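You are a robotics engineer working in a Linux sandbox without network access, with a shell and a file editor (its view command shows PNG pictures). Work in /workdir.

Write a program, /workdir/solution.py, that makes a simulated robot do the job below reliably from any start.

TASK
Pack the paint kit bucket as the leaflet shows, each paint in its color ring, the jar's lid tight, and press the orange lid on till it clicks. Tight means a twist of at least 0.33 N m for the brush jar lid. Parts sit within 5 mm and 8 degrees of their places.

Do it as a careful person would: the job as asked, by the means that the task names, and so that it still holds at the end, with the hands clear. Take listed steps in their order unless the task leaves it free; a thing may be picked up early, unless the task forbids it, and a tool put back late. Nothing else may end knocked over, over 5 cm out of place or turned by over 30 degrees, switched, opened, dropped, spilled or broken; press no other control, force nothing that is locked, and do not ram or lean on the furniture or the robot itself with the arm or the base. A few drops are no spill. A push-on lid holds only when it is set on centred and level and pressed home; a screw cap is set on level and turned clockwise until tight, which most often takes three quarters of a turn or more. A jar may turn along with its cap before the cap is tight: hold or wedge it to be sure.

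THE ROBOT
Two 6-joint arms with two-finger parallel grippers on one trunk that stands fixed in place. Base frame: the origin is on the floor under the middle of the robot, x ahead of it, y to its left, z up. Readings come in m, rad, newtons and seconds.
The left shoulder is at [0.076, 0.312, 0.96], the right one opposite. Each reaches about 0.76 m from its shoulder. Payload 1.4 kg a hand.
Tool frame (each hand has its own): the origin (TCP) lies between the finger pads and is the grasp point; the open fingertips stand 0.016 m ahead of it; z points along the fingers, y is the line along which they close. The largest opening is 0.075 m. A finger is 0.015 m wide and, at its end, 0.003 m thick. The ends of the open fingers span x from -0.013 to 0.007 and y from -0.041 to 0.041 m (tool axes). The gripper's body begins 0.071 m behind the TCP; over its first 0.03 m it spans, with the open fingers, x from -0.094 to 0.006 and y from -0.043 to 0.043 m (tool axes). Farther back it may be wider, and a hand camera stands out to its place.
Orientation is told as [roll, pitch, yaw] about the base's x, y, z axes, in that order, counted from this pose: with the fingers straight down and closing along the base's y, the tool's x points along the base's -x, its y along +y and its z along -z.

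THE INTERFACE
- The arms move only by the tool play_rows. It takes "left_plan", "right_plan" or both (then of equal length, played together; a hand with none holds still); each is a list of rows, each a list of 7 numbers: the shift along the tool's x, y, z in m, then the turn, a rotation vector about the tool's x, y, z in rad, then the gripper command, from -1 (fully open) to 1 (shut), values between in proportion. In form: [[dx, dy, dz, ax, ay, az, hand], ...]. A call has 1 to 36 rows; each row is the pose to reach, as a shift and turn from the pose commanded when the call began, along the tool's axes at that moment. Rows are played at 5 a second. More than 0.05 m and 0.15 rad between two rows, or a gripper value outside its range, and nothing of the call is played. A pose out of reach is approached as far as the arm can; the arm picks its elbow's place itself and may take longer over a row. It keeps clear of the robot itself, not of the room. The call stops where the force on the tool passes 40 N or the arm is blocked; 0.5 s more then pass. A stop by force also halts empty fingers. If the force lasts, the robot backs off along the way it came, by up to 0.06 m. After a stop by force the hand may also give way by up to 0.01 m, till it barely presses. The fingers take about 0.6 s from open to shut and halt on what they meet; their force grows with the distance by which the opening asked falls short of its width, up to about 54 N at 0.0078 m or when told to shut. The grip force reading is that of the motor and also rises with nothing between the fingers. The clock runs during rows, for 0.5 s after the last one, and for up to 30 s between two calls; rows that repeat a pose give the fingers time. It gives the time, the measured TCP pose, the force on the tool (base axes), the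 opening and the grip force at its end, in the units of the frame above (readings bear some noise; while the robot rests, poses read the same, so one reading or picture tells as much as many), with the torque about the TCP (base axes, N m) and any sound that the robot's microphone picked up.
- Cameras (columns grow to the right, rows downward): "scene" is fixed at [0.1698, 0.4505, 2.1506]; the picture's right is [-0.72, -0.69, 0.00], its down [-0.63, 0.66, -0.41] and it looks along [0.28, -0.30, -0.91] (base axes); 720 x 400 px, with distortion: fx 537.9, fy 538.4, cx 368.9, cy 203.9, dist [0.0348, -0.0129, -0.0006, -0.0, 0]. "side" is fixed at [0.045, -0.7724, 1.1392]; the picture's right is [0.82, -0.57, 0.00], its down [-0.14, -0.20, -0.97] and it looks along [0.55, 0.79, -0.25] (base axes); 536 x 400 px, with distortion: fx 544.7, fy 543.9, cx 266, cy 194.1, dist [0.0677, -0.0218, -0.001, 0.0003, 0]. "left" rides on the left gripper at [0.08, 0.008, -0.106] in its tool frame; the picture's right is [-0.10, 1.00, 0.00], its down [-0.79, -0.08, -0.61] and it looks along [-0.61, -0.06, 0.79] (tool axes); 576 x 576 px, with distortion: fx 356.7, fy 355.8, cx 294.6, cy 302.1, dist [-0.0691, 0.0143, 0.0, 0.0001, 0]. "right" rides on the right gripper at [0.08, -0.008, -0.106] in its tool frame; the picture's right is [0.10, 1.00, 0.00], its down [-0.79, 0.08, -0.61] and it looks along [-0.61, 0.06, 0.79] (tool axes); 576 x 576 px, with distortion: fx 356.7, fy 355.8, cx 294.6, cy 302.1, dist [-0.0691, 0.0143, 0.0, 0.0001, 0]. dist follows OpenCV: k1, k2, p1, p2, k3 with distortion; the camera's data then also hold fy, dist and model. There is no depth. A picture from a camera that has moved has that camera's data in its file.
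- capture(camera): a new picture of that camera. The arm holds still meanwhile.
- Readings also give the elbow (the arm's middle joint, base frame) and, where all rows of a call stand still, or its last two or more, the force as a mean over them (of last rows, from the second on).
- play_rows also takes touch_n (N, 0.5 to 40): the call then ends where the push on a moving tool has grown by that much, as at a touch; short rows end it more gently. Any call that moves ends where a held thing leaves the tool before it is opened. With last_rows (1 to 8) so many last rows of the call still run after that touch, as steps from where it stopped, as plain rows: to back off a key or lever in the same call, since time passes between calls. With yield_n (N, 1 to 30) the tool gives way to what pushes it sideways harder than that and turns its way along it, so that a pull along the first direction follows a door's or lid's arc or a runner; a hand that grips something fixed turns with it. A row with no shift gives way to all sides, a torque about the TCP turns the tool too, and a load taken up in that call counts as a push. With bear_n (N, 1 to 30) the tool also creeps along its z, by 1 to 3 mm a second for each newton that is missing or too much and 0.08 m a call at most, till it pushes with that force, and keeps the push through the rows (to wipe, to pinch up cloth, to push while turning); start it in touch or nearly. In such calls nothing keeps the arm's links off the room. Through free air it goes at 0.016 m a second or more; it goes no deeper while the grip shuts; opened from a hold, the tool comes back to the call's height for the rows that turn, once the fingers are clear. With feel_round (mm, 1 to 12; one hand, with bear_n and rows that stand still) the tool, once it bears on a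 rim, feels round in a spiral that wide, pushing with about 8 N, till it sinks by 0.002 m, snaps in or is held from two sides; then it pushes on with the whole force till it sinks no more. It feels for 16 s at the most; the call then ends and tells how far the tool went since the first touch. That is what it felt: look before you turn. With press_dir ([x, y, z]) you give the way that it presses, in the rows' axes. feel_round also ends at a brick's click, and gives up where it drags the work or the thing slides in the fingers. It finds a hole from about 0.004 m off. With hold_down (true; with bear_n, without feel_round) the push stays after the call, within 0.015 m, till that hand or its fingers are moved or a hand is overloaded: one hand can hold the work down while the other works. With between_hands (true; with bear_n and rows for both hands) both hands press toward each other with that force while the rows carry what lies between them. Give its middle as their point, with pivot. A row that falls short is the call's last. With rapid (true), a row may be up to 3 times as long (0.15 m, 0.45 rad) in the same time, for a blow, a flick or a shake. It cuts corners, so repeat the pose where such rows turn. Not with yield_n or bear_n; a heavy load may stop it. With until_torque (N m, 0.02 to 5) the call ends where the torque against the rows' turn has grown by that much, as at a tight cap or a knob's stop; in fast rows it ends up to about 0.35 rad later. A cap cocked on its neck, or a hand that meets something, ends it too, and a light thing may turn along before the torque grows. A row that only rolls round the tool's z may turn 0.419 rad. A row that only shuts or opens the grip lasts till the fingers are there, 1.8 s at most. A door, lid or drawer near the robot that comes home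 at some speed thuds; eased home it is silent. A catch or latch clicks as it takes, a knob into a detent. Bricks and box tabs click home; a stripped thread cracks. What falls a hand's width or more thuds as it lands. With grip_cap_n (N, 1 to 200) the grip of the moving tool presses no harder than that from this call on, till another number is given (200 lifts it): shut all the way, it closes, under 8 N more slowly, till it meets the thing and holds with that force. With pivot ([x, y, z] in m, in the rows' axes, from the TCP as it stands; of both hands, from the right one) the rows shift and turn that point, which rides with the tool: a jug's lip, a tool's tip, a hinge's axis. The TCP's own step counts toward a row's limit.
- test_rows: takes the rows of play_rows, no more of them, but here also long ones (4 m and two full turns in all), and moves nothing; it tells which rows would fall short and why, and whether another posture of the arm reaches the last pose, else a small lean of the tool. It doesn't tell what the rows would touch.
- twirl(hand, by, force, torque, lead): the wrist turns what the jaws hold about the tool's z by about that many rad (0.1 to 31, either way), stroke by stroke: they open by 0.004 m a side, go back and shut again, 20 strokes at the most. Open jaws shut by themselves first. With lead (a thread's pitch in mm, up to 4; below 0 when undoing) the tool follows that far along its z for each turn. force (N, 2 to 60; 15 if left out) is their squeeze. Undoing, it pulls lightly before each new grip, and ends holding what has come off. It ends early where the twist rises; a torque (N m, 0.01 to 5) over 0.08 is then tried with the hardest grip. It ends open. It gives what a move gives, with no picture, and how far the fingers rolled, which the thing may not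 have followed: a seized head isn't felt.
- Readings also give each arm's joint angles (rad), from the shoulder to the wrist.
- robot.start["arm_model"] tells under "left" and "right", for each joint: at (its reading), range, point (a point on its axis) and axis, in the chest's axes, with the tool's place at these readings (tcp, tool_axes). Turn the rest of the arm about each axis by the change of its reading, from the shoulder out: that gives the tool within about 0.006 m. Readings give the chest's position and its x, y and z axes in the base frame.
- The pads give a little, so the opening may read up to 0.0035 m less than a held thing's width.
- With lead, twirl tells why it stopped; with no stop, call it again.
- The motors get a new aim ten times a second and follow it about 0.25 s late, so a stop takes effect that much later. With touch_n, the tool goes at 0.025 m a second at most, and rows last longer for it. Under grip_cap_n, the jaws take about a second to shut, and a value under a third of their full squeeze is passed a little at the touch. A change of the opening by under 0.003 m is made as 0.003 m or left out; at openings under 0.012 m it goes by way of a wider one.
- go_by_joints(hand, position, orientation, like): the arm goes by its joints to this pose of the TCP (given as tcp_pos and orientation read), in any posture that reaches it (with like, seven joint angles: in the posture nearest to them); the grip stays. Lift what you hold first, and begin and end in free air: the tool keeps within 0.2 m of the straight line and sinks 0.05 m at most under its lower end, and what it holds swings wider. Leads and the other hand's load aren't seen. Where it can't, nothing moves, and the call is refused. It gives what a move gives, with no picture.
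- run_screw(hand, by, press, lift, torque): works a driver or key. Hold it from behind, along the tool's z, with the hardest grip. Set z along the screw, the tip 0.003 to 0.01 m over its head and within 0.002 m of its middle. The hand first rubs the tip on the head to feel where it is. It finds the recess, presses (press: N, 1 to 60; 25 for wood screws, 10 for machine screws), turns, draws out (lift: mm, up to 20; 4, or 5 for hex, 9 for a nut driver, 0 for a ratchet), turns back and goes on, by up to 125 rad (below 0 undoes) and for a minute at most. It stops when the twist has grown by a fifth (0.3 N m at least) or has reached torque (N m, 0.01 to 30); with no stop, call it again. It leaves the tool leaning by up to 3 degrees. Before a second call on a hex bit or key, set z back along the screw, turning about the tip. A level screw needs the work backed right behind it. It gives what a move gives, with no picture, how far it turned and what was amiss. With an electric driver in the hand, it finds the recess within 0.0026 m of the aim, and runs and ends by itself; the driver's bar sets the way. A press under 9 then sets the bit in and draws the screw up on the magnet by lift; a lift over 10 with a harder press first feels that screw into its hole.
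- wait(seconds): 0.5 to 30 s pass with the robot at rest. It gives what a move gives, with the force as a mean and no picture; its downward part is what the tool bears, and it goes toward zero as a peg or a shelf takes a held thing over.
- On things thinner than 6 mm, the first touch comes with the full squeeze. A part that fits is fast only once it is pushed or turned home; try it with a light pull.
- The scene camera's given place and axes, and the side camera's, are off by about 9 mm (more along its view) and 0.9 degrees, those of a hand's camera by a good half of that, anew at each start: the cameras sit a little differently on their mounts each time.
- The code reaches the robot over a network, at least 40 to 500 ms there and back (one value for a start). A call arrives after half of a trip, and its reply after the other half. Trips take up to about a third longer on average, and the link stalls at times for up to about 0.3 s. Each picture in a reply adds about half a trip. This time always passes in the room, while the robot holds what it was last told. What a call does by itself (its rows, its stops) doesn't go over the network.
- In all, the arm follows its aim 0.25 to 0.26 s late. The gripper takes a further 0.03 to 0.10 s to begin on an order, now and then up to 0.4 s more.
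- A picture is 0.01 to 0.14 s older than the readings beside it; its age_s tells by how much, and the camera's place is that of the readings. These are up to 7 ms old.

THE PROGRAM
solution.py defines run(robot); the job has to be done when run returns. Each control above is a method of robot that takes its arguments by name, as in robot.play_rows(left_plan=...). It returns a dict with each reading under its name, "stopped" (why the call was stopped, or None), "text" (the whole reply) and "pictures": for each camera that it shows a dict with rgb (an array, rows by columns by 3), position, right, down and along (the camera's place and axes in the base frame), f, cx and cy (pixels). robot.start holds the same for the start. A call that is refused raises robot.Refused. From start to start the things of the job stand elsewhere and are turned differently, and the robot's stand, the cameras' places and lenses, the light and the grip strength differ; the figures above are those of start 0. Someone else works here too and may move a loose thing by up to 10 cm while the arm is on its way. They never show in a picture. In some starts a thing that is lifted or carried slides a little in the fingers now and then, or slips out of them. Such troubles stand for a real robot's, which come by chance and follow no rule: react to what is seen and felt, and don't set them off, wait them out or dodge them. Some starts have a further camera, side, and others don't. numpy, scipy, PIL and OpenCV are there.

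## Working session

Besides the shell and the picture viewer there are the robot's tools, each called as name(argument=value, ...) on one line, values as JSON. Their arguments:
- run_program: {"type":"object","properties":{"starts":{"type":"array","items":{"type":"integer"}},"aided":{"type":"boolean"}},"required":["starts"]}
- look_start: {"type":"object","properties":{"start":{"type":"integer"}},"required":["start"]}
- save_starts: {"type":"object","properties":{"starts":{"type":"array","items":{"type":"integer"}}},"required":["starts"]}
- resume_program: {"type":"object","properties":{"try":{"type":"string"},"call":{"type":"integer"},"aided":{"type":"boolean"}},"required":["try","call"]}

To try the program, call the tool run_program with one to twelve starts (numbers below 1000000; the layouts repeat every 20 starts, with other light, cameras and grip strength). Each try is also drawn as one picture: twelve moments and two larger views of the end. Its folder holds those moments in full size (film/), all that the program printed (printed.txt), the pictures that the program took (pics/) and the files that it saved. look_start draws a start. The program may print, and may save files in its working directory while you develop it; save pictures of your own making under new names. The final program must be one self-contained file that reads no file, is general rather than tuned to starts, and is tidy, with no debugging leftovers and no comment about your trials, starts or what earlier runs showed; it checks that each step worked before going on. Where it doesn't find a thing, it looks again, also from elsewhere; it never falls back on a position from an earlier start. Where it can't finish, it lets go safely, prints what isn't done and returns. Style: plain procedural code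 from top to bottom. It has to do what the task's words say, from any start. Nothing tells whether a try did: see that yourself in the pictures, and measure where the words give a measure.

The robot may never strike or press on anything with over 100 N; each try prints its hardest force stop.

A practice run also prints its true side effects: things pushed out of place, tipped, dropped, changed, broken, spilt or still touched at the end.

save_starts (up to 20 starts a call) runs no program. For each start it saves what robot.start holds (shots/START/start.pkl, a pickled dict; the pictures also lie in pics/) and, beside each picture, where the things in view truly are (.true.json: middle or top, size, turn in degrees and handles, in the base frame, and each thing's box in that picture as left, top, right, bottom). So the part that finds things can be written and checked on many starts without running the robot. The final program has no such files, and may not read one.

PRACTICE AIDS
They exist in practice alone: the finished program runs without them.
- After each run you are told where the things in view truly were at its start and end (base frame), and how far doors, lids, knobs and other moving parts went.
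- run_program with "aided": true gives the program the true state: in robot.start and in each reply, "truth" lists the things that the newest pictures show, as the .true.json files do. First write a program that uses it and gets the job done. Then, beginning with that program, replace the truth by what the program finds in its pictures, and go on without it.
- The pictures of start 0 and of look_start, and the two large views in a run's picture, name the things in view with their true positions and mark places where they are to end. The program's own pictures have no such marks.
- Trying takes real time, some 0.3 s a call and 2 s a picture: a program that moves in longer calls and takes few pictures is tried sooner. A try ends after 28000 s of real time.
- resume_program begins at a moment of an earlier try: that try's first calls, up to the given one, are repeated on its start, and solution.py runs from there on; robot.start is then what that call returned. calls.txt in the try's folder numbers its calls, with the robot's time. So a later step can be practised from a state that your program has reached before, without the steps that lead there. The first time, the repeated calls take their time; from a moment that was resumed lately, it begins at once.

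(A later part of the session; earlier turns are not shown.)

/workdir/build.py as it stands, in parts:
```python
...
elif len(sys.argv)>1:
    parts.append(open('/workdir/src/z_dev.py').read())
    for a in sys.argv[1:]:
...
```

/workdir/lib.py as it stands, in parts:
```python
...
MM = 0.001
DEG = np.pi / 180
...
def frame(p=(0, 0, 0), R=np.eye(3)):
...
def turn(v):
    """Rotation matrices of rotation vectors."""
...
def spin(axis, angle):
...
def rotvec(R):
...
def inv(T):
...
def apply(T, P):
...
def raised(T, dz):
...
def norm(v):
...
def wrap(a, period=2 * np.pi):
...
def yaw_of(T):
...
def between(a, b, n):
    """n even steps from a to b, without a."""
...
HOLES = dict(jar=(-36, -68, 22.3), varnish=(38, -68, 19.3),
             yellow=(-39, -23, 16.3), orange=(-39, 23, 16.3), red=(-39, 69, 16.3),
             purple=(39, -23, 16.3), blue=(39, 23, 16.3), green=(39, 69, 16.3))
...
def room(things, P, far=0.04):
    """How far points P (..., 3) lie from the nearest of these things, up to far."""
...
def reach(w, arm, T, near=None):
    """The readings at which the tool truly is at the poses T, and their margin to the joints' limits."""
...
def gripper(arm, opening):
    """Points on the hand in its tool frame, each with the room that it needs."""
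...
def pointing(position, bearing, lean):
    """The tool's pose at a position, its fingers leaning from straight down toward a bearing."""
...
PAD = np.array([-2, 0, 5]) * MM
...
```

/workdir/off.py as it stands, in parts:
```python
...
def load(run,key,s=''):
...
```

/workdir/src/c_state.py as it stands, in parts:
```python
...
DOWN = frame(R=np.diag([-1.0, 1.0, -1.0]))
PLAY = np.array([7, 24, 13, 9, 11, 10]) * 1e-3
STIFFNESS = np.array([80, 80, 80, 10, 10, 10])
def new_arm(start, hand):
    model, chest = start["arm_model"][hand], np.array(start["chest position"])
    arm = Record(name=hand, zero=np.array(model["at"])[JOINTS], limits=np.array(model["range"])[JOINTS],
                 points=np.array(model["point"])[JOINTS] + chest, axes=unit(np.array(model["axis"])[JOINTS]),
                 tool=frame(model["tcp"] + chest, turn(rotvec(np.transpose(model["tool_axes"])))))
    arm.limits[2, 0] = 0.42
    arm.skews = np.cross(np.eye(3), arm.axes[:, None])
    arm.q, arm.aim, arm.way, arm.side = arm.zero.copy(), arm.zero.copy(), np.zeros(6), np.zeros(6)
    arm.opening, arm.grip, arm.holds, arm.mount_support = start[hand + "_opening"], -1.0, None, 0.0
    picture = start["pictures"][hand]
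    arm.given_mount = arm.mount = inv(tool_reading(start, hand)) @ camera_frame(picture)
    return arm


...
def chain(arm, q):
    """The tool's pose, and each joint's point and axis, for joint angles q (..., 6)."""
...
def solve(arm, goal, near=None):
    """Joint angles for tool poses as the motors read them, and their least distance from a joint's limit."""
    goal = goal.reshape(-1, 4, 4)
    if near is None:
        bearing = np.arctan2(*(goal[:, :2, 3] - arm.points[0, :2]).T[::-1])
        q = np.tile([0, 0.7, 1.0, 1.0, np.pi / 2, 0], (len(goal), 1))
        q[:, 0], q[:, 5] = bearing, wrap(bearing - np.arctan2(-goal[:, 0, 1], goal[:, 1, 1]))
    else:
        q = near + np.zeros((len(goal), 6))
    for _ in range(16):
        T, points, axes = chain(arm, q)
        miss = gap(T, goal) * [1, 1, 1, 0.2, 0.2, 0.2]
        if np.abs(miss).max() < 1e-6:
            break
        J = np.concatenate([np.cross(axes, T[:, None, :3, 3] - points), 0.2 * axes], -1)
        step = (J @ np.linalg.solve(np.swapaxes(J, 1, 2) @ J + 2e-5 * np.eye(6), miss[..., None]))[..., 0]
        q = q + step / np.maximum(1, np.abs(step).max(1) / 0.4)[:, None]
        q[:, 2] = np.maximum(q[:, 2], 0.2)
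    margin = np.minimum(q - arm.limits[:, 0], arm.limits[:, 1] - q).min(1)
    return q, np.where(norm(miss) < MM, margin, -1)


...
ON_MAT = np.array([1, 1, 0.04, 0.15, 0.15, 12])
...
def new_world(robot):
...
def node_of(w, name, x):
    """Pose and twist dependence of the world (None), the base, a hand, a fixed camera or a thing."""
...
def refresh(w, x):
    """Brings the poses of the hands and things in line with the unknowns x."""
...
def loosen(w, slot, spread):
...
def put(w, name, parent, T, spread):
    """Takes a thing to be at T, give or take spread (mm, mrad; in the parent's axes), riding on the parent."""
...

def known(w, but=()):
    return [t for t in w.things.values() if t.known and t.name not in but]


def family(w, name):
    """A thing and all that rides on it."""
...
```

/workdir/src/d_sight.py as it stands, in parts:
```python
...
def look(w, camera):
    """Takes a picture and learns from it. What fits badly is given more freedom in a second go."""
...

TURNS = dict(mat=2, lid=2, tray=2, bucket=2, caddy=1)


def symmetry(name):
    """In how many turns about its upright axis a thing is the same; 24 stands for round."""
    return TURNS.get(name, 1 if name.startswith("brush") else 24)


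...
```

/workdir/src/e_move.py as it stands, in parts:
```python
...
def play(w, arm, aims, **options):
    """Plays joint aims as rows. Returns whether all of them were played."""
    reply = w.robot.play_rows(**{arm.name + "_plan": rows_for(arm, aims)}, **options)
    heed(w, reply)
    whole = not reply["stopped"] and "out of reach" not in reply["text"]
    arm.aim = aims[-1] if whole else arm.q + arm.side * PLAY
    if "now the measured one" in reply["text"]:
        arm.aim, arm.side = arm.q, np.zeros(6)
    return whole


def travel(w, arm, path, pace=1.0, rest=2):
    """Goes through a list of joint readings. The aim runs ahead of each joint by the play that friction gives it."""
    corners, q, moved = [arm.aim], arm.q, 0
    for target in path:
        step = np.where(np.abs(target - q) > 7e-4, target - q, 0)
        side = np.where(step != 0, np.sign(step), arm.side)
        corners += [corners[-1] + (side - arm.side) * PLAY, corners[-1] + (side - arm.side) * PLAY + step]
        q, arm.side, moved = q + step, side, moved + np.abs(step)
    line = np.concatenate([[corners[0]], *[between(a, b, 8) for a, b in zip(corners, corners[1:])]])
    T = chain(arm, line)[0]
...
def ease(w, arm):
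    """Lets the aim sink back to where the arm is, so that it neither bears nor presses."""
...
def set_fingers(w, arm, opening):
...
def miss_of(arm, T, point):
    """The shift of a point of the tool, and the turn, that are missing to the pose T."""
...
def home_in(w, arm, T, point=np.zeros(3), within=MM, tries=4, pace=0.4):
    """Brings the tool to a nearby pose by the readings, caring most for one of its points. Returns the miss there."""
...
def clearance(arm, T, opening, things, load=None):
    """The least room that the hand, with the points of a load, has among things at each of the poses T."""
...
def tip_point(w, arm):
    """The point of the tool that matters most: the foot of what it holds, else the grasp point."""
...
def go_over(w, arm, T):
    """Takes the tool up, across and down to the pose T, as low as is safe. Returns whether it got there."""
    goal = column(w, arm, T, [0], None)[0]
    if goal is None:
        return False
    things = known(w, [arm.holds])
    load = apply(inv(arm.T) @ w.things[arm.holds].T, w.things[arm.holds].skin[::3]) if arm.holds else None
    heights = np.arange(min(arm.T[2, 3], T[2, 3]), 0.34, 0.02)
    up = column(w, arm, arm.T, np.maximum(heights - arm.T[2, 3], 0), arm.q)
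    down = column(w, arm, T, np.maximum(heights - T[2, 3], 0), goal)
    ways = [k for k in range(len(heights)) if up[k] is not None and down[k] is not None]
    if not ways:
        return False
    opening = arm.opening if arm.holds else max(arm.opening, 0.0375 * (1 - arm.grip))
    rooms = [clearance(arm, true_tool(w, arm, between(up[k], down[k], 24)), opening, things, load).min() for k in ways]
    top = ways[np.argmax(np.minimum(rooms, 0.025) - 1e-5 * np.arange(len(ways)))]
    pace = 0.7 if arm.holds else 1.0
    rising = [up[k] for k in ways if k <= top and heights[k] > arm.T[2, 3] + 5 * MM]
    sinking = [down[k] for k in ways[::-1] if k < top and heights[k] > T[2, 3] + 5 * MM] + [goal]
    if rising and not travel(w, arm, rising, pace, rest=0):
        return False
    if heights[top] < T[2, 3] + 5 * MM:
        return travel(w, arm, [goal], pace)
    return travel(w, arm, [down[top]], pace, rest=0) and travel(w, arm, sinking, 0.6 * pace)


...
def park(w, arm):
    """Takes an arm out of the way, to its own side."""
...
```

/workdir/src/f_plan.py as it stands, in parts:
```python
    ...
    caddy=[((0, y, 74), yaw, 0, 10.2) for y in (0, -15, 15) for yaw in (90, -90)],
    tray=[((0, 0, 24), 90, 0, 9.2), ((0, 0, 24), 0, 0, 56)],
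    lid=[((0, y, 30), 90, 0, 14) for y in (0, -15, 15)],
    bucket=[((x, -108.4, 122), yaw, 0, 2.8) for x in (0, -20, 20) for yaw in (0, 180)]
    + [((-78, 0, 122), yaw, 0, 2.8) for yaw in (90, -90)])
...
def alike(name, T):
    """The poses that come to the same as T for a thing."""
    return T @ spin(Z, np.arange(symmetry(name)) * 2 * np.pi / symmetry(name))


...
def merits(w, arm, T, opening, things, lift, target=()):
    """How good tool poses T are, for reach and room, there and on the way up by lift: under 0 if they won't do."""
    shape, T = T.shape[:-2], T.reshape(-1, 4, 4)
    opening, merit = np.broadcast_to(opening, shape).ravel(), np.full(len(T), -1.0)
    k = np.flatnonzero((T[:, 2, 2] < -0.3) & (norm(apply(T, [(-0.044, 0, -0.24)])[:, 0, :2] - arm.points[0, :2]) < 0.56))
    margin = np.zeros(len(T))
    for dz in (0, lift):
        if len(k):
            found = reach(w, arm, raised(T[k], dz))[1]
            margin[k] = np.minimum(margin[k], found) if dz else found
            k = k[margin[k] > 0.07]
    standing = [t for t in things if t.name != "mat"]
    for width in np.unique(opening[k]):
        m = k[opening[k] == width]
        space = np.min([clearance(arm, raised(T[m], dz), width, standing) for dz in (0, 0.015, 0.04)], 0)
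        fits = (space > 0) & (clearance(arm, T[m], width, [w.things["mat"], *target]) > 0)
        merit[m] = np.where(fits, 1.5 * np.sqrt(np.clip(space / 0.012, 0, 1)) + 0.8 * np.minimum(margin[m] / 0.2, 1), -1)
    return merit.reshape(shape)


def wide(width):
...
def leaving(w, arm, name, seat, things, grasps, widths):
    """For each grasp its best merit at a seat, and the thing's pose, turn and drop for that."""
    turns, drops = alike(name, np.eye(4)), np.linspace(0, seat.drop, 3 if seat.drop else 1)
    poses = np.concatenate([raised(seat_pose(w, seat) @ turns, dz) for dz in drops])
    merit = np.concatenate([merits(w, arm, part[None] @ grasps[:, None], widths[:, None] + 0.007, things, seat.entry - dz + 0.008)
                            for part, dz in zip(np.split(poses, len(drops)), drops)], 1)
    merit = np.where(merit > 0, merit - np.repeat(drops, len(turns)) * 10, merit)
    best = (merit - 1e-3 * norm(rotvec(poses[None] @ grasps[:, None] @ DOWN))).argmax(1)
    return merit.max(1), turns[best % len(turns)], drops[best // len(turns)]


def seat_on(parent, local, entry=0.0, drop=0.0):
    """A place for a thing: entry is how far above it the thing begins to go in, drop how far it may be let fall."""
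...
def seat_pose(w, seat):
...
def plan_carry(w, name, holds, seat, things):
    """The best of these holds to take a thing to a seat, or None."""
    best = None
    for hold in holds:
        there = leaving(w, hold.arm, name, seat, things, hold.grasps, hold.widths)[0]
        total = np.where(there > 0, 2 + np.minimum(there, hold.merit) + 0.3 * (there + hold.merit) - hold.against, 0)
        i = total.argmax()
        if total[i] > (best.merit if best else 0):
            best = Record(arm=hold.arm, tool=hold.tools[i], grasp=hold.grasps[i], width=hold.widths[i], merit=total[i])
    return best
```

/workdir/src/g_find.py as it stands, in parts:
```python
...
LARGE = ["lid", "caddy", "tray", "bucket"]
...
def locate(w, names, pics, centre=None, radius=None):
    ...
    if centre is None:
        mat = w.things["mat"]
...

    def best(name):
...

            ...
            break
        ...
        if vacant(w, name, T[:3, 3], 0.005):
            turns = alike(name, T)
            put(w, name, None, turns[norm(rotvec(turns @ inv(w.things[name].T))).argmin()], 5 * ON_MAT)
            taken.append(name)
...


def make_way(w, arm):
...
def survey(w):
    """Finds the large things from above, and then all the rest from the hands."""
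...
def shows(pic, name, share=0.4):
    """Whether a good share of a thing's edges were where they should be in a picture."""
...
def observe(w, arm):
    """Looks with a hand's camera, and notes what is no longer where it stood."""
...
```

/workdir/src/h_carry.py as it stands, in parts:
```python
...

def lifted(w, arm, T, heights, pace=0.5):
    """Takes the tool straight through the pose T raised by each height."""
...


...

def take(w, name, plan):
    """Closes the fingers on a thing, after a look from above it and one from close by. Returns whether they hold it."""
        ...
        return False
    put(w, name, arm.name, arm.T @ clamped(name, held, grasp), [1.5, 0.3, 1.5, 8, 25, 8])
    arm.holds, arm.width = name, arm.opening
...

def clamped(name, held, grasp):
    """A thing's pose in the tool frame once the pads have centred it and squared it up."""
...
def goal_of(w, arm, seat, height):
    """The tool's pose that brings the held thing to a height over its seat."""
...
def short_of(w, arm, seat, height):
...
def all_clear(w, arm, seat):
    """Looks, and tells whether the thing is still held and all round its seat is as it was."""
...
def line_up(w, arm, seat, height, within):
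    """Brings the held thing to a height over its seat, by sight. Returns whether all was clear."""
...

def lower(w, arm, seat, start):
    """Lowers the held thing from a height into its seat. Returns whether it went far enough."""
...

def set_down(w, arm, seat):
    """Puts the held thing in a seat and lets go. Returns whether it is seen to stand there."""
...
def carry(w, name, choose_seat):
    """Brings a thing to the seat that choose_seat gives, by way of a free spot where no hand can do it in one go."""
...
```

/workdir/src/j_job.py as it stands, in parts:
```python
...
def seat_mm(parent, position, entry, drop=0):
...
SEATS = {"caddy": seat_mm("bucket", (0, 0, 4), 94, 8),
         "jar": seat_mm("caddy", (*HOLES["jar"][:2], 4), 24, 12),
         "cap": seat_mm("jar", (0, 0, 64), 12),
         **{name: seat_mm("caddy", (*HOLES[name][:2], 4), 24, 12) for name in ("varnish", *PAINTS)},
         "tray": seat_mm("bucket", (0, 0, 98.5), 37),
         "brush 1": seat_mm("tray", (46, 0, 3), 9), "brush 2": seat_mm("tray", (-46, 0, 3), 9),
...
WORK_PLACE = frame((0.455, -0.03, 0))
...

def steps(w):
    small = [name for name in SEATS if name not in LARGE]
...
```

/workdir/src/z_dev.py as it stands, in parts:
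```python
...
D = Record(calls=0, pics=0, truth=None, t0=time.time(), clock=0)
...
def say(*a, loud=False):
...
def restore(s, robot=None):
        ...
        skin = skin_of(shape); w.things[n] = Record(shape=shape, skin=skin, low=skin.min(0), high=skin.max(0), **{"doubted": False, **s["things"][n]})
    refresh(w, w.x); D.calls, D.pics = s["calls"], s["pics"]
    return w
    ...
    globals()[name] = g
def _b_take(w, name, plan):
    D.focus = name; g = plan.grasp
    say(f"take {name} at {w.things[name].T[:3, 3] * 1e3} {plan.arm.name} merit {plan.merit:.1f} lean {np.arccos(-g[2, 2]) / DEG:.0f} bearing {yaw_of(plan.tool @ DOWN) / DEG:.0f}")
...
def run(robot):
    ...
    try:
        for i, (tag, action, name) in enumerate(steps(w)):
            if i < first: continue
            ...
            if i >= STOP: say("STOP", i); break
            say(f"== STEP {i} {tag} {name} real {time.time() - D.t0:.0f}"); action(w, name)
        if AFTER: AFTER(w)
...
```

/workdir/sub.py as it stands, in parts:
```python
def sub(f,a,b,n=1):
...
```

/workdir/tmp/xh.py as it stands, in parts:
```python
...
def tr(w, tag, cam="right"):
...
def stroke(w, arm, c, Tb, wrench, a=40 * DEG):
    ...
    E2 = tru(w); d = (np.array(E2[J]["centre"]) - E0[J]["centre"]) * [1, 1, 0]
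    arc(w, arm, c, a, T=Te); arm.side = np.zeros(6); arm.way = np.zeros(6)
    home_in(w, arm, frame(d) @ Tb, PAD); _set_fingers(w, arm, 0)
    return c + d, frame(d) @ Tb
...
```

```bash
cd /workdir
cat > tmp/meet.py <<'E'
import sys; sys.path.insert(0,'/workdir')
from off import *
from scipy.spatial import cKDTree
w=load(16,'poised'); R,L=w.arms['right'],w.arms['left']
print(R.limits, L.limits)
gR=pointing([0,0,0.077],0,-8*DEG)@frame(-PAD)
PR,nR=gripper(R,0.045); PL,nL=gripper(L,0.075)
# inter-gripper room vs azimuth
def room2(TR,TL):
    a,b=apply(TR,PR),apply(TL,PL); d=norm(a[:,None]-b[None])-np.maximum(nR,0)[:,None]-np.maximum(nL,0)[None]; return d.min()
for lean in (80,90,100,110):
  for z in (20,28):
    print(lean,z,[int(1e3*room2(gR,pointing([0,0,z*MM],az*DEG,lean*DEG)@frame(-PAD))) for az in range(-120,121,20)])
rng=np.random.default_rng(0); N=6000
p=np.c_[rng.uniform(.38,.52,N),rng.uniform(-.05,.15,N),rng.uniform(.2,.3,N)]; tb=rng.uniform(0,90,N)*DEG; tl=rng.uniform(0,45,N)*DEG; b=rng.uniform(-40,80,N)*DEG; az=rng.uniform(-100,0,N)*DEG
J=frame(p)@spin(Z,tb)@spin(-Y,tl)@spin(Z,b-tb)
gL=spin(Z,az)@pointing([0,0,.024],0,95*DEG)@frame(-PAD)
m=np.min([reach(w,R,J@spin(Z,-a*DEG)@gR)[1] for a in (0,45)],0)
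TL=J@gL
def seed(T):
    q=np.tile([0,0.5,0.8,-0.3,np.pi/2,0],(len(T),1)); q[:,0]=-0.7; return q
qL,mL=reach(w,L,TL,seed(TL)); mL=np.minimum(mL,reach(w,L,TL@frame([0,0,-.06]),qL)[1])
low=(apply(TL,PL)[...,2]-np.maximum(nL,0)).min(1)
s=np.where(low>0.15,np.minimum(m,mL),-1)
for i in np.argsort(-s)[:12]: print(p[i]*1e3,np.array([tb[i],tl[i],b[i],az[i]])/DEG,round(m[i],2),round(mL[i],2),round(low[i],3),qL[i])
E
python tmp/meet.py
```

```text
[[-2.6  3. ]
 [-1.5  2.1]
 [ 0.4  3.1]
 [-1.5  1.5]
 [ 0.   3.1]
 [-2.1  2.1]] [[-2.6  3. ]
 [-1.5  2.1]
 [ 0.4  3.1]
 [-1.5  1.5]
 [ 0.   3.1]
 [-2.1  2.1]]
80 20 [1, 15, 17, 21, 20, 20, 20, 20, 20, 21, 17, 15, 1]
80 28 [1, 11, 15, 18, 17, 17, 16, 17, 17, 18, 15, 11, 1]
90 20 [19, 28, 29, 27, 25, 25, 26, 25, 25, 27, 29, 28, 19]
90 28 [14, 25, 24, 23, 21, 21, 20, 21, 21, 23, 24, 25, 14]
100 20 [30, 32, 36, 32, 30, 30, 31, 30, 30, 32, 36, 32, 30]
100 28 [25, 28, 30, 27, 24, 25, 25, 25, 24, 27, 30, 28, 25]
110 20 [35, 37, 41, 36, 35, 35, 36, 35, 35, 36, 41, 37, 35]
110 28 [29, 32, 35, 31, 28, 28, 29, 28, 28, 31, 35, 32, 29]
[475.3  -0.2 232.2] [ 53.4  43.1  13.3 -71.1] 0.64 0.66 0.196 [ 0.6  0.2  2.2 -0.6  1.2 -0.8]
[416.3 -46.7 244.3] [ 56.6  41.4 -13.5 -69.3] 0.62 0.81 0.232 [ 0.6  0.2  1.9  0.1  0.9 -0.8]
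[429.9  14.7 277.3] [ 38.   44.5  17.2 -93.9] 0.6 0.6 0.247 [ 0.5  0.   2.2 -0.2  0.8 -0.9]
[413.6  24.7 240.6] [ 66.2  44.1  24.2 -83.4] 0.6 0.66 0.221 [ 0.6 -0.1  2.3 -0.3  1.3 -0.7]
[479.6   8.9 265.8] [ 53.2  44.8  -4.8 -45.9] 0.6 0.63 0.223 [ 0.6  0.1  2.2 -0.6  1.3 -0.8]
[516.6  -8.4 210.6] [ 37.1  42.8  18.8 -94.8] 0.74 0.57 0.176 [ 0.4  0.4  1.9 -0.5  0.7 -0.9]
[427.9 -39.6 211.7] [ 60.1  36.3 -17.2 -38.4] 0.58 0.57 0.17 [ 0.7  0.2  2.3 -0.7  1.4 -0.6]
[496.   45.  254.7] [ 30.4  42.5  -1.5 -62.6] 0.56 0.56 0.198 [ 0.3  0.3  2.3 -0.9  0.7 -0.7]
[389.5 119.5 205. ] [ 82.4  44.9  11.6 -96.3] 0.66 0.56 0.203 [ 0.3  0.1  1.9  0.7  0.8 -1.1]
[400.4 -24.3 206. ] [ 79.9  43.3 -21.6  -3.4] 0.56 0.56 0.163 [ 1.   0.3  2.3 -0.9  2.1 -0.6]
[472.5 -12.5 259.4] [ 24.   43.   -4.6 -64.9] 0.64 0.55 0.202 [ 0.5  0.3  2.2 -0.9  0.8 -0.7]
[403.8  10.  287.7] [ 50.5  43.9  -7.4 -68.6] 0.55 0.79 0.269 [ 0.5 -0.1  2.1  0.   0.9 -0.9]
```

```bash
cd /workdir; cat > tmp/meet.py <<'E'
import sys; sys.path.insert(0,'/workdir')
from off import *
w=load(16,'poised'); R,L=w.arms['right'],w.arms['left']
print(R.axes.round(2).tolist(), L.axes.round(2).tolist(), R.zero, L.zero)
gR=pointing([0,0,0.077],0,-8*DEG)@frame(-PAD)
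PL,nL=gripper(L,0.075)
np.set_printoptions(precision=2)
for p in ((.44,-.01,.22),(.44,-.01,.25)):
 for tb,b in ((45,-15),(45,-30),(50,-20)):
  for tl in (25,35):
   for az in (-90,-110):
    J=frame(p)@spin(Z,tb*DEG)@spin(-Y,tl*DEG)
    m=[reach(w,R,J@spin(Z,(b-a)*DEG)@gR)[1][0] for a in (0,45)]
    TL=J@pointing([0,0,.024],az*DEG,100*DEG)@frame(-PAD)
    qL,mL=reach(w,L,TL); m2=reach(w,L,TL@frame([0,0,-.07]),qL)[1]
    print(p[2],tb,b,tl,az,np.array(m),mL,m2,qL[0],round((apply(TL,PL)[...,2]-np.maximum(nL,0)).min(),3))
E
python tmp/meet.py
```

```text
[[0.0, 0.0, 1.0], [-0.64, 0.77, 0.0], [-0.64, 0.77, 0.0], [-0.64, 0.77, 0.0], [-0.77, -0.64, -0.01], [0.01, 0.0, -1.0]] [[0.0, 0.0, -1.0], [-0.62, 0.78, 0.0], [-0.62, 0.78, 0.0], [-0.62, 0.78, 0.0], [0.78, 0.62, 0.0], [0.01, -0.01, 1.0]] [0.7 0.1 1.6 1.4 1.6 0.7] [-0.7  0.1  1.6  1.4  1.6 -0.7]
0.22 45 -15 25 -90 [0.1  0.27] [0.14] [-0.06] [ 0.64  0.36  2.47 -1.39  1.36 -0.38] 0.136
0.22 45 -15 25 -110 [0.1  0.27] [0.48] [0.41] [ 0.49  0.29  2.35 -1.06  0.89 -0.37] 0.15
0.22 45 -15 35 -90 [0.51 0.62] [0.15] [-0.05] [ 0.66  0.37  2.48 -1.39  1.35 -0.56] 0.144
0.22 45 -15 35 -110 [0.51 0.62] [0.61] [0.49] [ 0.52  0.24  2.35 -0.93  0.92 -0.58] 0.163
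0.22 45 -30 25 -90 [0.13 0.36] [0.14] [-0.06] [ 0.64  0.36  2.47 -1.39  1.36 -0.38] 0.136
0.22 45 -30 25 -110 [0.13 0.36] [0.48] [0.41] [ 0.49  0.29  2.35 -1.06  0.89 -0.37] 0.15
0.22 45 -30 35 -90 [0.52 0.69] [0.15] [-0.05] [ 0.66  0.37  2.48 -1.39  1.35 -0.56] 0.144
0.22 45 -30 35 -110 [0.52 0.69] [0.61] [0.49] [ 0.52  0.24  2.35 -0.93  0.92 -0.58] 0.163
0.22 50 -20 25 -90 [-0.01  0.25] [0.15] [-0.05] [ 0.69  0.36  2.47 -1.39  1.5  -0.4 ] 0.136
0.22 50 -20 25 -110 [-0.01  0.25] [0.47] [0.41] [ 0.53  0.27  2.38 -1.07  1.02 -0.37] 0.15
0.22 50 -20 35 -90 [0.48 0.59] [0.15] [-0.04] [ 0.71  0.37  2.47 -1.38  1.49 -0.58] 0.144
0.22 50 -20 35 -110 [0.48 0.59] [0.6] [0.45] [ 0.56  0.23  2.37 -0.94  1.05 -0.57] 0.163
0.25 45 -15 25 -90 [-1.    0.09] [0.29] [0.16] [ 0.64  0.24  2.45 -1.25  1.36 -0.38] 0.166
0.25 45 -15 25 -110 [-1.    0.09] [0.61] [0.53] [ 0.49  0.2   2.31 -0.93  0.89 -0.37] 0.18
0.25 45 -15 35 -90 [0.36 0.49] [0.29] [0.17] [ 0.66  0.25  2.45 -1.25  1.35 -0.56] 0.174
0.25 45 -15 35 -110 [0.36 0.49] [0.74] [0.55] [ 0.52  0.16  2.3  -0.8   0.92 -0.58] 0.193
0.25 45 -30 25 -90 [-1.   0.2] [0.29] [0.16] [ 0.64  0.24  2.45 -1.25  1.36 -0.38] 0.166
0.25 45 -30 25 -110 [-1.   0.2] [0.61] [0.53] [ 0.49  0.2   2.31 -0.93  0.89 -0.37] 0.18
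0.25 45 -30 35 -90 [0.38 0.56] [0.29] [0.17] [ 0.66  0.25  2.45 -1.25  1.35 -0.56] 0.174
0.25 45 -30 35 -110 [0.38 0.56] [0.74] [0.55] [ 0.52  0.16  2.3  -0.8   0.92 -0.58] 0.193
0.25 50 -20 25 -90 [-1.   -0.02] [0.29] [0.17] [ 0.69  0.24  2.45 -1.24  1.5  -0.4 ] 0.166
0.25 50 -20 25 -110 [-1.   -0.02] [0.61] [0.49] [ 0.53  0.18  2.34 -0.93  1.02 -0.37] 0.18
0.25 50 -20 35 -90 [0.34 0.46] [0.3] [0.18] [ 0.71  0.25  2.45 -1.24  1.49 -0.58] 0.174
0.25 50 -20 35 -110 [0.34 0.46] [0.73] [0.51] [ 0.56  0.14  2.32 -0.8   1.05 -0.57] 0.193
```

```bash
cd /workdir; cat > tmp/e1.py <<'E'
import sys; sys.path.insert(0,'/workdir')
from sub import sub
# solve seed, arm fields
sub('c_state.py','''        q[:, 0], q[:, 5] = bearing, wrap(bearing - np.arctan2(-goal[:, 0, 1], goal[:, 1, 1]))''',
'''        q[:, [0, 5]] = np.c_[bearing, wrap(bearing - np.arctan2(-goal[:, 0, 1], goal[:, 1, 1]))] * arm.axes[0, 2]''')
sub('c_state.py','''    arm.q, arm.aim, arm.way, arm.side = arm.zero.copy(), arm.zero.copy(), np.zeros(6), np.zeros(6)
''','''    arm.q, arm.aim = arm.zero.copy(), arm.zero.copy()
    arm.way, arm.side, arm.strain = np.zeros((3, 6))
''')
sub('c_state.py','''def known(w, but=()):''','''def touches(w, name, parent, height):
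    """Takes in that a thing's foot is at this height in the frame of the parent, as felt."""
    T, G = node_of(w, parent, w.x)
    foot, twist = w.things[name].T[:3, 3], w.things[name].G - G
    J = np.r_[Z, np.cross(foot, Z)] @ twist
    gain = w.P @ J / (J @ w.P @ J + MM ** 2)
    w.x, w.P = w.x + gain * (height - apply(inv(T), foot)[2]), w.P - np.outer(gain, J @ w.P)
    refresh(w, w.x)


def known(w, but=()):''')
# play / travel
sub('e_move.py','''    arm.aim = aims[-1] if whole else arm.q + arm.side * PLAY
    if "now the measured one" in reply["text"]:
        arm.aim, arm.side = arm.q, np.zeros(6)
    return whole


def travel(w, arm, path, pace=1.0, rest=2):
    """Goes through a list of joint readings. The aim runs ahead of each joint by the play that friction gives it."""
    corners, q, moved = [arm.aim], arm.q, 0
    for target in path:
        step = np.where(np.abs(target - q) > 7e-4, target - q, 0)
        side = np.where(step != 0, np.sign(step), arm.side)
        corners += [corners[-1] + (side - arm.side) * PLAY, corners[-1] + (side - arm.side) * PLAY + step]
        q, arm.side, moved = q + step, side, moved + np.abs(step)
''','''    arm.aim, arm.strain = (aims[-1], arm.strain) if whole else (arm.q + arm.side * PLAY, np.zeros(6))
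    if "now the measured one" in reply["text"]:
        arm.aim, arm.side, arm.strain = arm.q, np.zeros(6), np.zeros(6)
    return whole


def strain_for(arm, q, push):
    """How far the aim has to lie beyond the soft joints for the tool to push down with this force."""
    T, points, axes = chain(arm, q)
    return np.cross(axes, T[:3, 3] - points) @ (-push * Z) / STIFFNESS


def travel(w, arm, path, pace=1.0, rest=2, push=0.0):
    """Goes through a list of joint readings. The aim runs ahead of each joint by the play that friction gives it."""
    corners, q, moved = [arm.aim], arm.q, 0
    for target in path:
        step = np.where(np.abs(target - q) > 7e-4, target - q, 0)
        side, strain = np.where(step != 0, np.sign(step), arm.side), strain_for(arm, target, push)
        corners.append(corners[-1] + (side - arm.side) * PLAY)
        corners.append(corners[-1] + step + strain - arm.strain)
        q, arm.side, arm.strain, moved = q + step, side, strain, moved + np.abs(step)
''')
sub('e_move.py','''    arm.side = np.zeros(6)
    play(w, arm, between''','''    arm.side, arm.strain = np.zeros((2, 6))
    play(w, arm, between''')
sub('e_move.py','''    things = known(w, [arm.holds])
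''','''    things = known(w, family(w, arm.name))
''')
# symmetry only for the search; grips listed on the thing
sub('d_sight.py','''TURNS = dict(mat=2, lid=2, tray=2, bucket=2, caddy=1)


def symmetry(name):
    """In how many turns about its upright axis a thing is the same; 24 stands for round."""
    return TURNS.get(name, 1 if name.startswith("brush") else 24)
''','''TURNS = {"mat": 2, "lid": 2, "tray": 2, "bucket": 2, "caddy": 1, "brush 1": 1, "brush 2": 1}


def symmetry(name):
    """In how many turns about its upright axis a thing looks the same; 24 stands for round."""
    return TURNS.get(name, 24)
''')
sub('g_find.py','''            turns = alike(name, T)
''','''            turns = T @ spin(Z, np.arange(symmetry(name)) * 2 * np.pi / symmetry(name))
''')
sub('f_plan.py','''    """The poses that come to the same as T for a thing."""
    return T @ spin(Z, np.arange(symmetry(name)) * 2 * np.pi / symmetry(name))''','''    """The poses that come to the same as T for a thing: all turns of it if it is round."""
    return T @ spin(Z, np.arange(0, 1 if name in TURNS else 360, 15) * DEG)''')
sub('f_plan.py','''    tray=[((0, 0, 24), 90, 0, 9.2), ((0, 0, 24), 0, 0, 56)],
    lid=[((0, y, 30), 90, 0, 14) for y in (0, -15, 15)],''','''    tray=[((0, 0, 24), yaw, 0, width) for yaw, width in ((90, 9.2), (-90, 9.2), (0, 56))],
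    lid=[((0, y, 30), yaw, 0, 14) for y in (0, -15, 15) for yaw in (90, -90)],''')
sub('f_plan.py','''    bucket=[((x, -108.4, 122), yaw, 0, 2.8) for x in (0, -20, 20) for yaw in (0, 180)]''','''    bucket=[((x, y, 122), 0, 0, 2.8) for x in (0, -20, 20) for y in (-108.4, 108.4)]''')
sub('f_plan.py','''        fits = (space > 0) & (clearance(arm, T[m], width, [w.things["mat"], *target]) > 0)
        merit[m] = np.where(fits, 1.5 * np.sqrt(np.clip(space / 0.012, 0, 1)) + 0.8 * np.minimum(margin[m] / 0.2, 1), -1)''',
'''        least = np.minimum(space, clearance(arm, T[m], width, [w.things["mat"], *target]))
        merit[m] = np.where(least > 0, 1.5 * np.sqrt(np.clip(space / 0.012, 0, 1)) + 0.8 * np.minimum(margin[m] / 0.2, 1), least)''')
sub('f_plan.py','''    """How good tool poses T are, for reach and room, there and on the way up by lift: under 0 if they won't do."""''',
'''    """How good tool poses T are, there and on the way up by lift: -1 if out of reach, the room lacking if too tight."""''')
sub('f_plan.py','''    best = (merit - 1e-3 * norm(rotvec(poses[None] @ grasps[:, None] @ DOWN))).argmax(1)''','''    best = (merit - 1e-4 * norm(rotvec(poses[None] @ grasps[:, None] @ DOWN))).argmax(1)''')
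sub('f_plan.py','''            best = Record(arm=hold.arm, tool=hold.tools[i], grasp=hold.grasps[i], width=hold.widths[i], merit=total[i])''',
'''            best = Record(arm=hold.arm, tool=hold.tools[i], width=hold.widths[i], opening=wide(hold.widths[i]), merit=total[i])''')
s=open('/workdir/src/h_carry.py').read()
a,b=s.index('def take(w'),s.index('def clamped')
s=s[:a]+'''def approach(w, name, plan):
    """Brings the open fingers round a thing, by a look from above it and one from close by. Returns whether they are there."""
    arm, thing = plan.arm, w.things[name]
    start = thing.T
    grasp = inv(start) @ plan.tool
    others = known(w, ["mat", *family(w, name)])
    space = min(clearance(arm, plan.tool, plan.opening, others), 8 * MM)
    make_way(w, arm)
    arm.grip = 1 - plan.opening / 0.0375
    if not go_over(w, arm, raised(plan.tool, 0.05)):
        return False
    if not shows(observe(w, arm), name):
        thing.doubted = True
        return False
    if norm(thing.T[:3, 3] - start[:3, 3]) > 0.015 or clearance(arm, thing.T @ grasp, plan.opening, others) < space - 2 * MM:
        return False
    home_in(w, arm, raised(thing.T @ grasp, 0.035), within=2.5 * MM)
    lifted(w, arm, thing.T @ grasp, [0.015, 0])
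    for _ in range(3):
        if not shows(observe(w, arm), name, 0.3) or norm(thing.T[:3, 3] - start[:3, 3]) > 0.02:
            lifted(w, arm, arm.T, [0.025, 0.05])
            thing.doubted = True
            return False
        if norm(miss_of(arm, thing.T @ grasp, PAD)[:3]) < 2 * MM:
            break
        if norm(home_in(w, arm, thing.T @ grasp, PAD, 1.2 * MM)[:3]) < 1.5 * MM:
            break
    return True


def clasp(w, plan):
    """Shuts the fingers. Unless they stop at the planned width, they open again and withdraw."""
    set_fingers(w, plan.arm, 0)
    if -0.006 < plan.arm.opening - plan.width < 0.003:
        plan.arm.width = plan.arm.opening
        return True
    set_fingers(w, plan.arm, plan.opening)
    lifted(w, plan.arm, plan.arm.T, [0.025, 0.05])
    return False


def take(w, name, plan):
    """Grips a thing. Returns whether the fingers hold it."""
    arm, thing = plan.arm, w.things[name]
    grasp = inv(thing.T) @ plan.tool
    if not approach(w, name, plan):
        return False
    held = inv(arm.T) @ thing.T
    if not clasp(w, plan):
        loosen(w, thing.slot, 0.005 * ON_MAT)
        return False
    put(w, name, arm.name, arm.T @ clamped(name, held, grasp), IN_HAND)
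    arm.holds = name
    return True


'''+s[b:]
s=s.replace('def clamped(name, held, grasp)','def clamped(held, grasp)').replace('clamped(name, held, grasp)','clamped(held, grasp)')
s=s.replace('def lifted(w','IN_HAND = np.array([1.5, 0.3, 1.5, 8, 25, 8])\nPECKS = [np.zeros(3)] * 2 + [turn(Z * 2.4 * k) @ X * (1.2 + 0.2 * k) * MM for k in range(10)]\n\n\ndef lifted(w',1)
a,b=s.index('def lower(w'),s.index('def set_down')
s=s[:a]+'''def lower(w, arm, seat, aside):
    """Lowers the held thing, a little aside, feeling first whether it goes into its seat. Returns whether it did."""
    goal, probe = frame(aside) @ goal_of(w, arm, seat, 0), max(seat.entry - 0.014, seat.drop - 2 * MM)
    lifted(w, arm, goal, [seat.entry + 5 * MM, probe], 0.3)
    if seat.entry and -short_of(w, arm, seat, 0)[2] > (seat.entry + probe) / 2:
        return False
    for _ in range(2):
        left = -short_of(w, arm, seat, seat.drop)[2]
        if left > 1.5 * MM:
            lifted(w, arm, arm.T, -between(0, min(left + MM, 0.06), 1 + int(left / 0.02)), 0.3)
    return -short_of(w, arm, seat, seat.drop)[2] < 0.012


def peck(w, arm, seat):
    """Tries the held thing on its seat until it goes in, learning from each touch. Returns whether it did."""
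    drift = np.zeros(3)
    for aside in PECKS:
        if lower(w, arm, seat, aside - drift):
            return True
        drift -= 0.6 * (short_of(w, arm, seat, 0)[:3] + aside) * [1, 1, 0]
        drift *= min(1, 3 * MM / norm(drift))
        ease(w, arm)
        if abs(short_of(w, arm, seat, seat.entry)[2]) < 5 * MM:
            touches(w, arm.holds, seat.parent, seat.local[2, 3] + seat.entry)
        if not all_clear(w, arm, seat):
            break
    return False


def bring_in(w, arm, seat):
    """Takes the held thing into a seat without letting go. Returns the seat as it was used, or None if it failed."""
    thing = w.things[arm.holds]
    things = known(w, family(w, thing.name))
    merit, turned, drop = leaving(w, arm, thing.name, seat, things, (inv(thing.T) @ arm.T)[None], np.array([arm.width]))
    seat = seat_on(seat.parent, seat.local @ turned[0], seat.entry, drop[0])
    shaft = apply(raised(seat_pose(w, seat), np.arange(0, 0.14, 0.02)), thing.skin[::4])
    near = [apply(t.T, t.skin)[:, 2].max() for t in things if room([t], shaft).min() < 0.02]
    over, poised = max(near, default=0) - seat_pose(w, seat)[2, 3] + 0.025, seat.entry + 5 * MM
    if merit[0] < -4 * MM or not go_over(w, arm, goal_of(w, arm, seat, over)) or not all_clear(w, arm, seat):
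        return None
    home_in(w, arm, goal_of(w, arm, seat, over - 0.008), tip_point(w, arm), 2.5 * MM)
    lifted(w, arm, goal_of(w, arm, seat, 0), np.linspace(over - 0.008, poised, 2 + int((over - poised) / 0.03))[1:])
    if line_up(w, arm, seat, poised, 1.2 * MM if seat.entry else 3.5 * MM) and peck(w, arm, seat):
        return seat
    ease(w, arm)
    lifted(w, arm, arm.T, np.linspace(0, over - poised, 4)[1:])
    return None


'''+s[b:]
open('/workdir/src/h_carry.py','w').write(s)
E
python tmp/e1.py
cat > src/i_lids.py <<'E'
# ---------------------------------------------------------------- the jar's lid

TIGHT = 0.55
MEETING = frame((0.44, -0.01, 0.235)) @ spin(Z, 45 * DEG) @ spin(-Y, 35 * DEG)


def cap_hold(w, bearing):
    """The tool's pose on the jar's lid, at a bearing in the bucket."""
    return pointing(apply(w.things["cap"].T, [0, 0, 0.012]), yaw_of(w.things["bucket"].T) + bearing, -7 * DEG) @ frame(-PAD)


def swing(w, arm, T, axis, angle, push=0.0, pace=0.6):
    """Takes the tool through the pose T turned about the z axis of a frame."""
    poses = axis @ spin(Z, between(0, angle, 1 + int(abs(angle) / 0.15))) @ inv(axis) @ T
    return travel(w, arm, [arm.q, *reach(w, arm, poses, arm.q)[0]], pace, push=push)


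def screw_down(w):
    """Turns the lid down in short strokes, pressing so that the jar stays. Returns whether the fingers still hold it."""
    arm, cap, first, stroke = w.arms["right"], w.things["cap"], 62 * DEG, 34 * DEG
    plan = Record(arm=arm, tool=cap_hold(w, first), width=0.045, opening=0.053)
    if not approach(w, "cap", plan) or not clasp(w, plan):
        return False
    for _ in range(9):
        swing(w, arm, arm.T, frame(cap.T[:3, 3]), -stroke, push=17)
        ease(w, arm)
        set_fingers(w, arm, plan.opening)
        swing(w, arm, cap_hold(w, first - stroke), frame(cap.T[:3, 3]), stroke)
        loosen(w, w.things["bucket"].slot, 1.5 * MM * ON_MAT)
        observe(w, arm)
        home_in(w, arm, cap_hold(w, first), PAD, 1.5 * MM)
        if not clasp(w, plan):
            return False
    return True


def twist(w, arm, axis):
    """The torque with which the hand turns clockwise about the z axis of a frame, as the motors tell it."""
    return np.array(w.reply[arm.name + "_torque"]) @ axis[:3, 2]


def tighten(w):
    """Lifts the jar by its lid, holds it in the other hand and twists. Returns whether the lid is tight."""
    right, left, jar = w.arms["right"], w.arms["left"], w.things["jar"]
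    put(w, "jar", "right", jar.T, IN_HAND)
    right.holds = "jar"
    grasp = inv(jar.T) @ right.T
    lifted(w, right, right.T, between(0, 0.15, 6))
    grasp = spin(Z, -15 * DEG - yaw_of(grasp @ DOWN)) @ grasp
    travel(w, right, reach(w, right, MEETING @ grasp, right.q)[0], 0.6)
    axis = right.T @ inv(grasp)
    hold = axis @ pointing([0, 0, 0.024], -110 * DEG, 100 * DEG) @ frame(-PAD)
    left.grip = -1.0
    go_over(w, left, hold @ frame(-0.09 * Z))
    home_in(w, left, hold @ frame(-0.07 * Z), within=2 * MM)
    say("meet"); look(w, "left"); look(w, "right")
    travel(w, left, reach(w, left, hold @ frame(np.outer([-0.03, 0], Z)), left.q)[0], 0.5)
    home_in(w, left, hold, within=2 * MM)
    look(w, "left"); look(w, "right"); look(w, "scene")
    swing(w, right, right.T, jar.T, -5 * DEG, pace=0.3)
    free, tight = twist(w, right, jar.T), False
    set_fingers(w, left, 0)
    tr(w, f"free {free:.2f} left {left.opening:.4f}")
    for _ in range(16):
        swing(w, right, right.T, jar.T, -3 * DEG, pace=0.3)
        tr(w, f"twist {twist(w, right, jar.T) - free:.2f} L {twist(w, left, jar.T):.2f} o {right.opening * 1e3:.1f} {left.opening * 1e3:.1f}")
        tight = twist(w, right, jar.T) - free > TIGHT
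        if tight:
            break
    ease(w, right)
    set_fingers(w, left, 0.075)
    tr(w, "released")
    travel(w, left, reach(w, left, hold @ frame(np.outer([-0.03, -0.09], Z)), left.q)[0], 0.7)
    park(w, left)
    return tight


def close_jar(w):
    if screw_down(w):
        tighten(w)
    carry(w, "jar", seat_for)
E
cat > tmp/e2.py <<'E'
import sys; sys.path.insert(0,'/workdir')
from sub import sub
sub('j_job.py','''"cap": seat_mm("jar", (0, 0, 64), 12)''','''"cap": seat_mm("jar", (0, 0, 66), 10)''')
s=open('/workdir/src/j_job.py').read()
s=s[:s.index('def steps(w)')]+'''def seat_for(w, name):
    return SEATS.get(name, seat_on(None, WORK_PLACE))


def pack(w, name):
    carry(w, name, seat_for)
    if name == "cap":
        close_jar(w)


def steps(w):
    small = sorted((name for name in SEATS if name not in LARGE), key=lambda n: (n in HOLES, -w.things[n].high[1]))
    return [(clear_for_bucket, name) for name in small] + [(pack, name) for name in ("bucket", *SEATS)]


def run(robot):
    w = new_world(robot)
    survey(w)
    for action, name in steps(w):
        action(w, name)
'''
open('/workdir/src/j_job.py','w').write(s)
sub('z_dev.py','for i, (tag, action, name) in enumerate(steps(w)):','for i, (action, name) in enumerate(steps(w)):')
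sub('z_dev.py','{i} {tag} {name}','{i} {action.__name__[:4]} {name}')
sub('z_dev.py','D.focus = name; g = plan.grasp','D.focus = name; g = plan.tool')
sub('z_dev.py','    refresh(w, w.x); D.calls','    for a in w.arms.values(): a.strain = getattr(a, "strain", np.zeros(6))\n    refresh(w, w.x); D.calls')
sub('z_dev.py','def _b_take','''_lower = lower
def lower(w, arm, seat, aside):
    m0 = short_of(w, arm, seat, 0)[:3]; f0 = w.reply[arm.name + "_ft_force"][2]; r = _lower(w, arm, seat, aside)
    say("  lower", r, "aside", aside[:2] * 1e3, "from", -m0 * 1e3, "to", -short_of(w, arm, seat, 0)[:3] * 1e3, f"drop {seat.drop * 1e3:.0f} Fz {f0}->{w.reply[arm.name + '_ft_force'][2]}"); return r
def _b_take''')
E
python tmp/e2.py; sed -i '/^def strain(/,$d' tmp/xh.py; cat tmp/tpark.py | head -30; python build.py dev STOP=17 VERB=1 "RESUME=('015_start0',16)" tmp/xh.py
```

```text
import sys; sys.path.insert(0,'/workdir/tmp')
from tfit import *
st,w=world(0)
def fake(w,name,seat):
    p=plan_carry(w,name,w.things[name].T,seat,known(w,family(w,name)))
    T=seat_pose(w,seat)
    print(name,'->',T[:3,3]*1e3,round(yaw_of(T)/DEG),p and (p.arm.name,round(p.merit,1),round(np.arccos(-p.grasp[2,2])/DEG),round(yaw_of(p.tool@DOWN)/DEG)),round(time.time()-t0))
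    put(w,name,seat.parent,T,ON_MAT)
lib.carry=fake; t0=time.time()
for tag,a,n in steps(w): a(w,n)
```

resume_program(try="015_start0", call=353, aided=true)

```text
start 0: the program ran to its end; ended at 977 s after 202 calls; force stops 0; side effects: none; picture: runs/022_start0/film.png
truly, at the start (base frame, m): paint caddy middle [0.505, -0.29, 0.791], turned -90.0 degrees; travel paint middle [0.455, 0.253, 0.79], turned -16.0 degrees; travel paint middle [0.525, 0.385, 0.79], turned 95.0 degrees; travel paint middle [0.455, 0.385, 0.79], turned -90.0 degrees; travel paint middle [0.525, 0.253, 0.79], turned 169.0 degrees; travel paint middle [0.455, 0.187, 0.79], turned 21.0 degrees; travel paint middle [0.455, 0.319, 0.79], turned -53.0 degrees; varnish bottle middle [0.525, 0.319, 0.79], turned -10.0 degrees; brush jar middle [0.525, 0.187, 0.787], turned -90.0 degrees; brush tray middle [0.68, -0.295, 0.766], turned -90.0 degrees; short foam brush middle [0.445, -0.01, 0.757], turned -90.0 degrees; sponge dauber middle [0.45, -0.14, 0.764], turned -90.0 degrees; short foam brush middle [0.5, -0.01, 0.757], turned -90.0 degrees; sponge dauber middle [0.515, -0.14, 0.764], turned -90.0 degrees; brush jar lid middle [0.455, 0.13, 0.757], turned -90.0 degrees; paint kit lid middle [0.665, 0.285, 0.768], turned -90.0 degrees
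truly, at the end (base frame, m): paint caddy middle [0.422, -0.043, 0.795], turned -103.0 degrees; travel paint middle [0.455, 0.253, 0.79], turned -16.0 degrees; travel paint middle [0.525, 0.385, 0.79], turned 95.0 degrees; travel paint middle [0.455, 0.385, 0.79], turned -90.0 degrees; travel paint middle [0.525, 0.253, 0.79], turned 169.0 degrees; travel paint middle [0.455, 0.187, 0.79], turned 21.0 degrees; travel paint middle [0.455, 0.319, 0.79], turned -53.0 degrees; varnish bottle middle [0.525, 0.319, 0.79], turned -10.0 degrees; brush jar middle [0.371, -0.1, 0.795], turned 179.0 degrees; brush tray middle [0.68, -0.295, 0.766], turned -90.0 degrees; short foam brush middle [0.574, -0.252, 0.757], turned -89.0 degrees; sponge dauber middle [0.412, -0.395, 0.764], turned -90.0 degrees; short foam brush middle [0.452, -0.43, 0.757], turned -178.0 degrees; sponge dauber middle [0.458, -0.395, 0.764], turned -40.0 degrees; brush jar lid middle [0.371, -0.1, 0.829], turned -175.0 degrees; paint kit lid middle [0.665, 0.285, 0.768], turned -90.0 degrees
[555 977s] ion.py", line 1553, in close_jar
    carry(w, "jar", seat_for)
    ~~~~~^^^^^^^^^^^^^^^^^^^^
  File "solution.py", line 1459, in carry
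    settle_doubts(w)
    ~~~~~~~~~~~~~^^^
  File "solution.py", line 1241, in settle_doubts
    hunt(w, thing.name)
    ~~~~^^^^^^^^^^^^^^^
  File "solution.py", line 1692, in g
    r = f(w, *a, **k); say(name, "->", show(r)); return r
  File "solution.py", line 1235, in hunt
    raise RuntimeError(f"the {name} was not found")
RuntimeError: the jar was not found

[555 977s] END real 327
```

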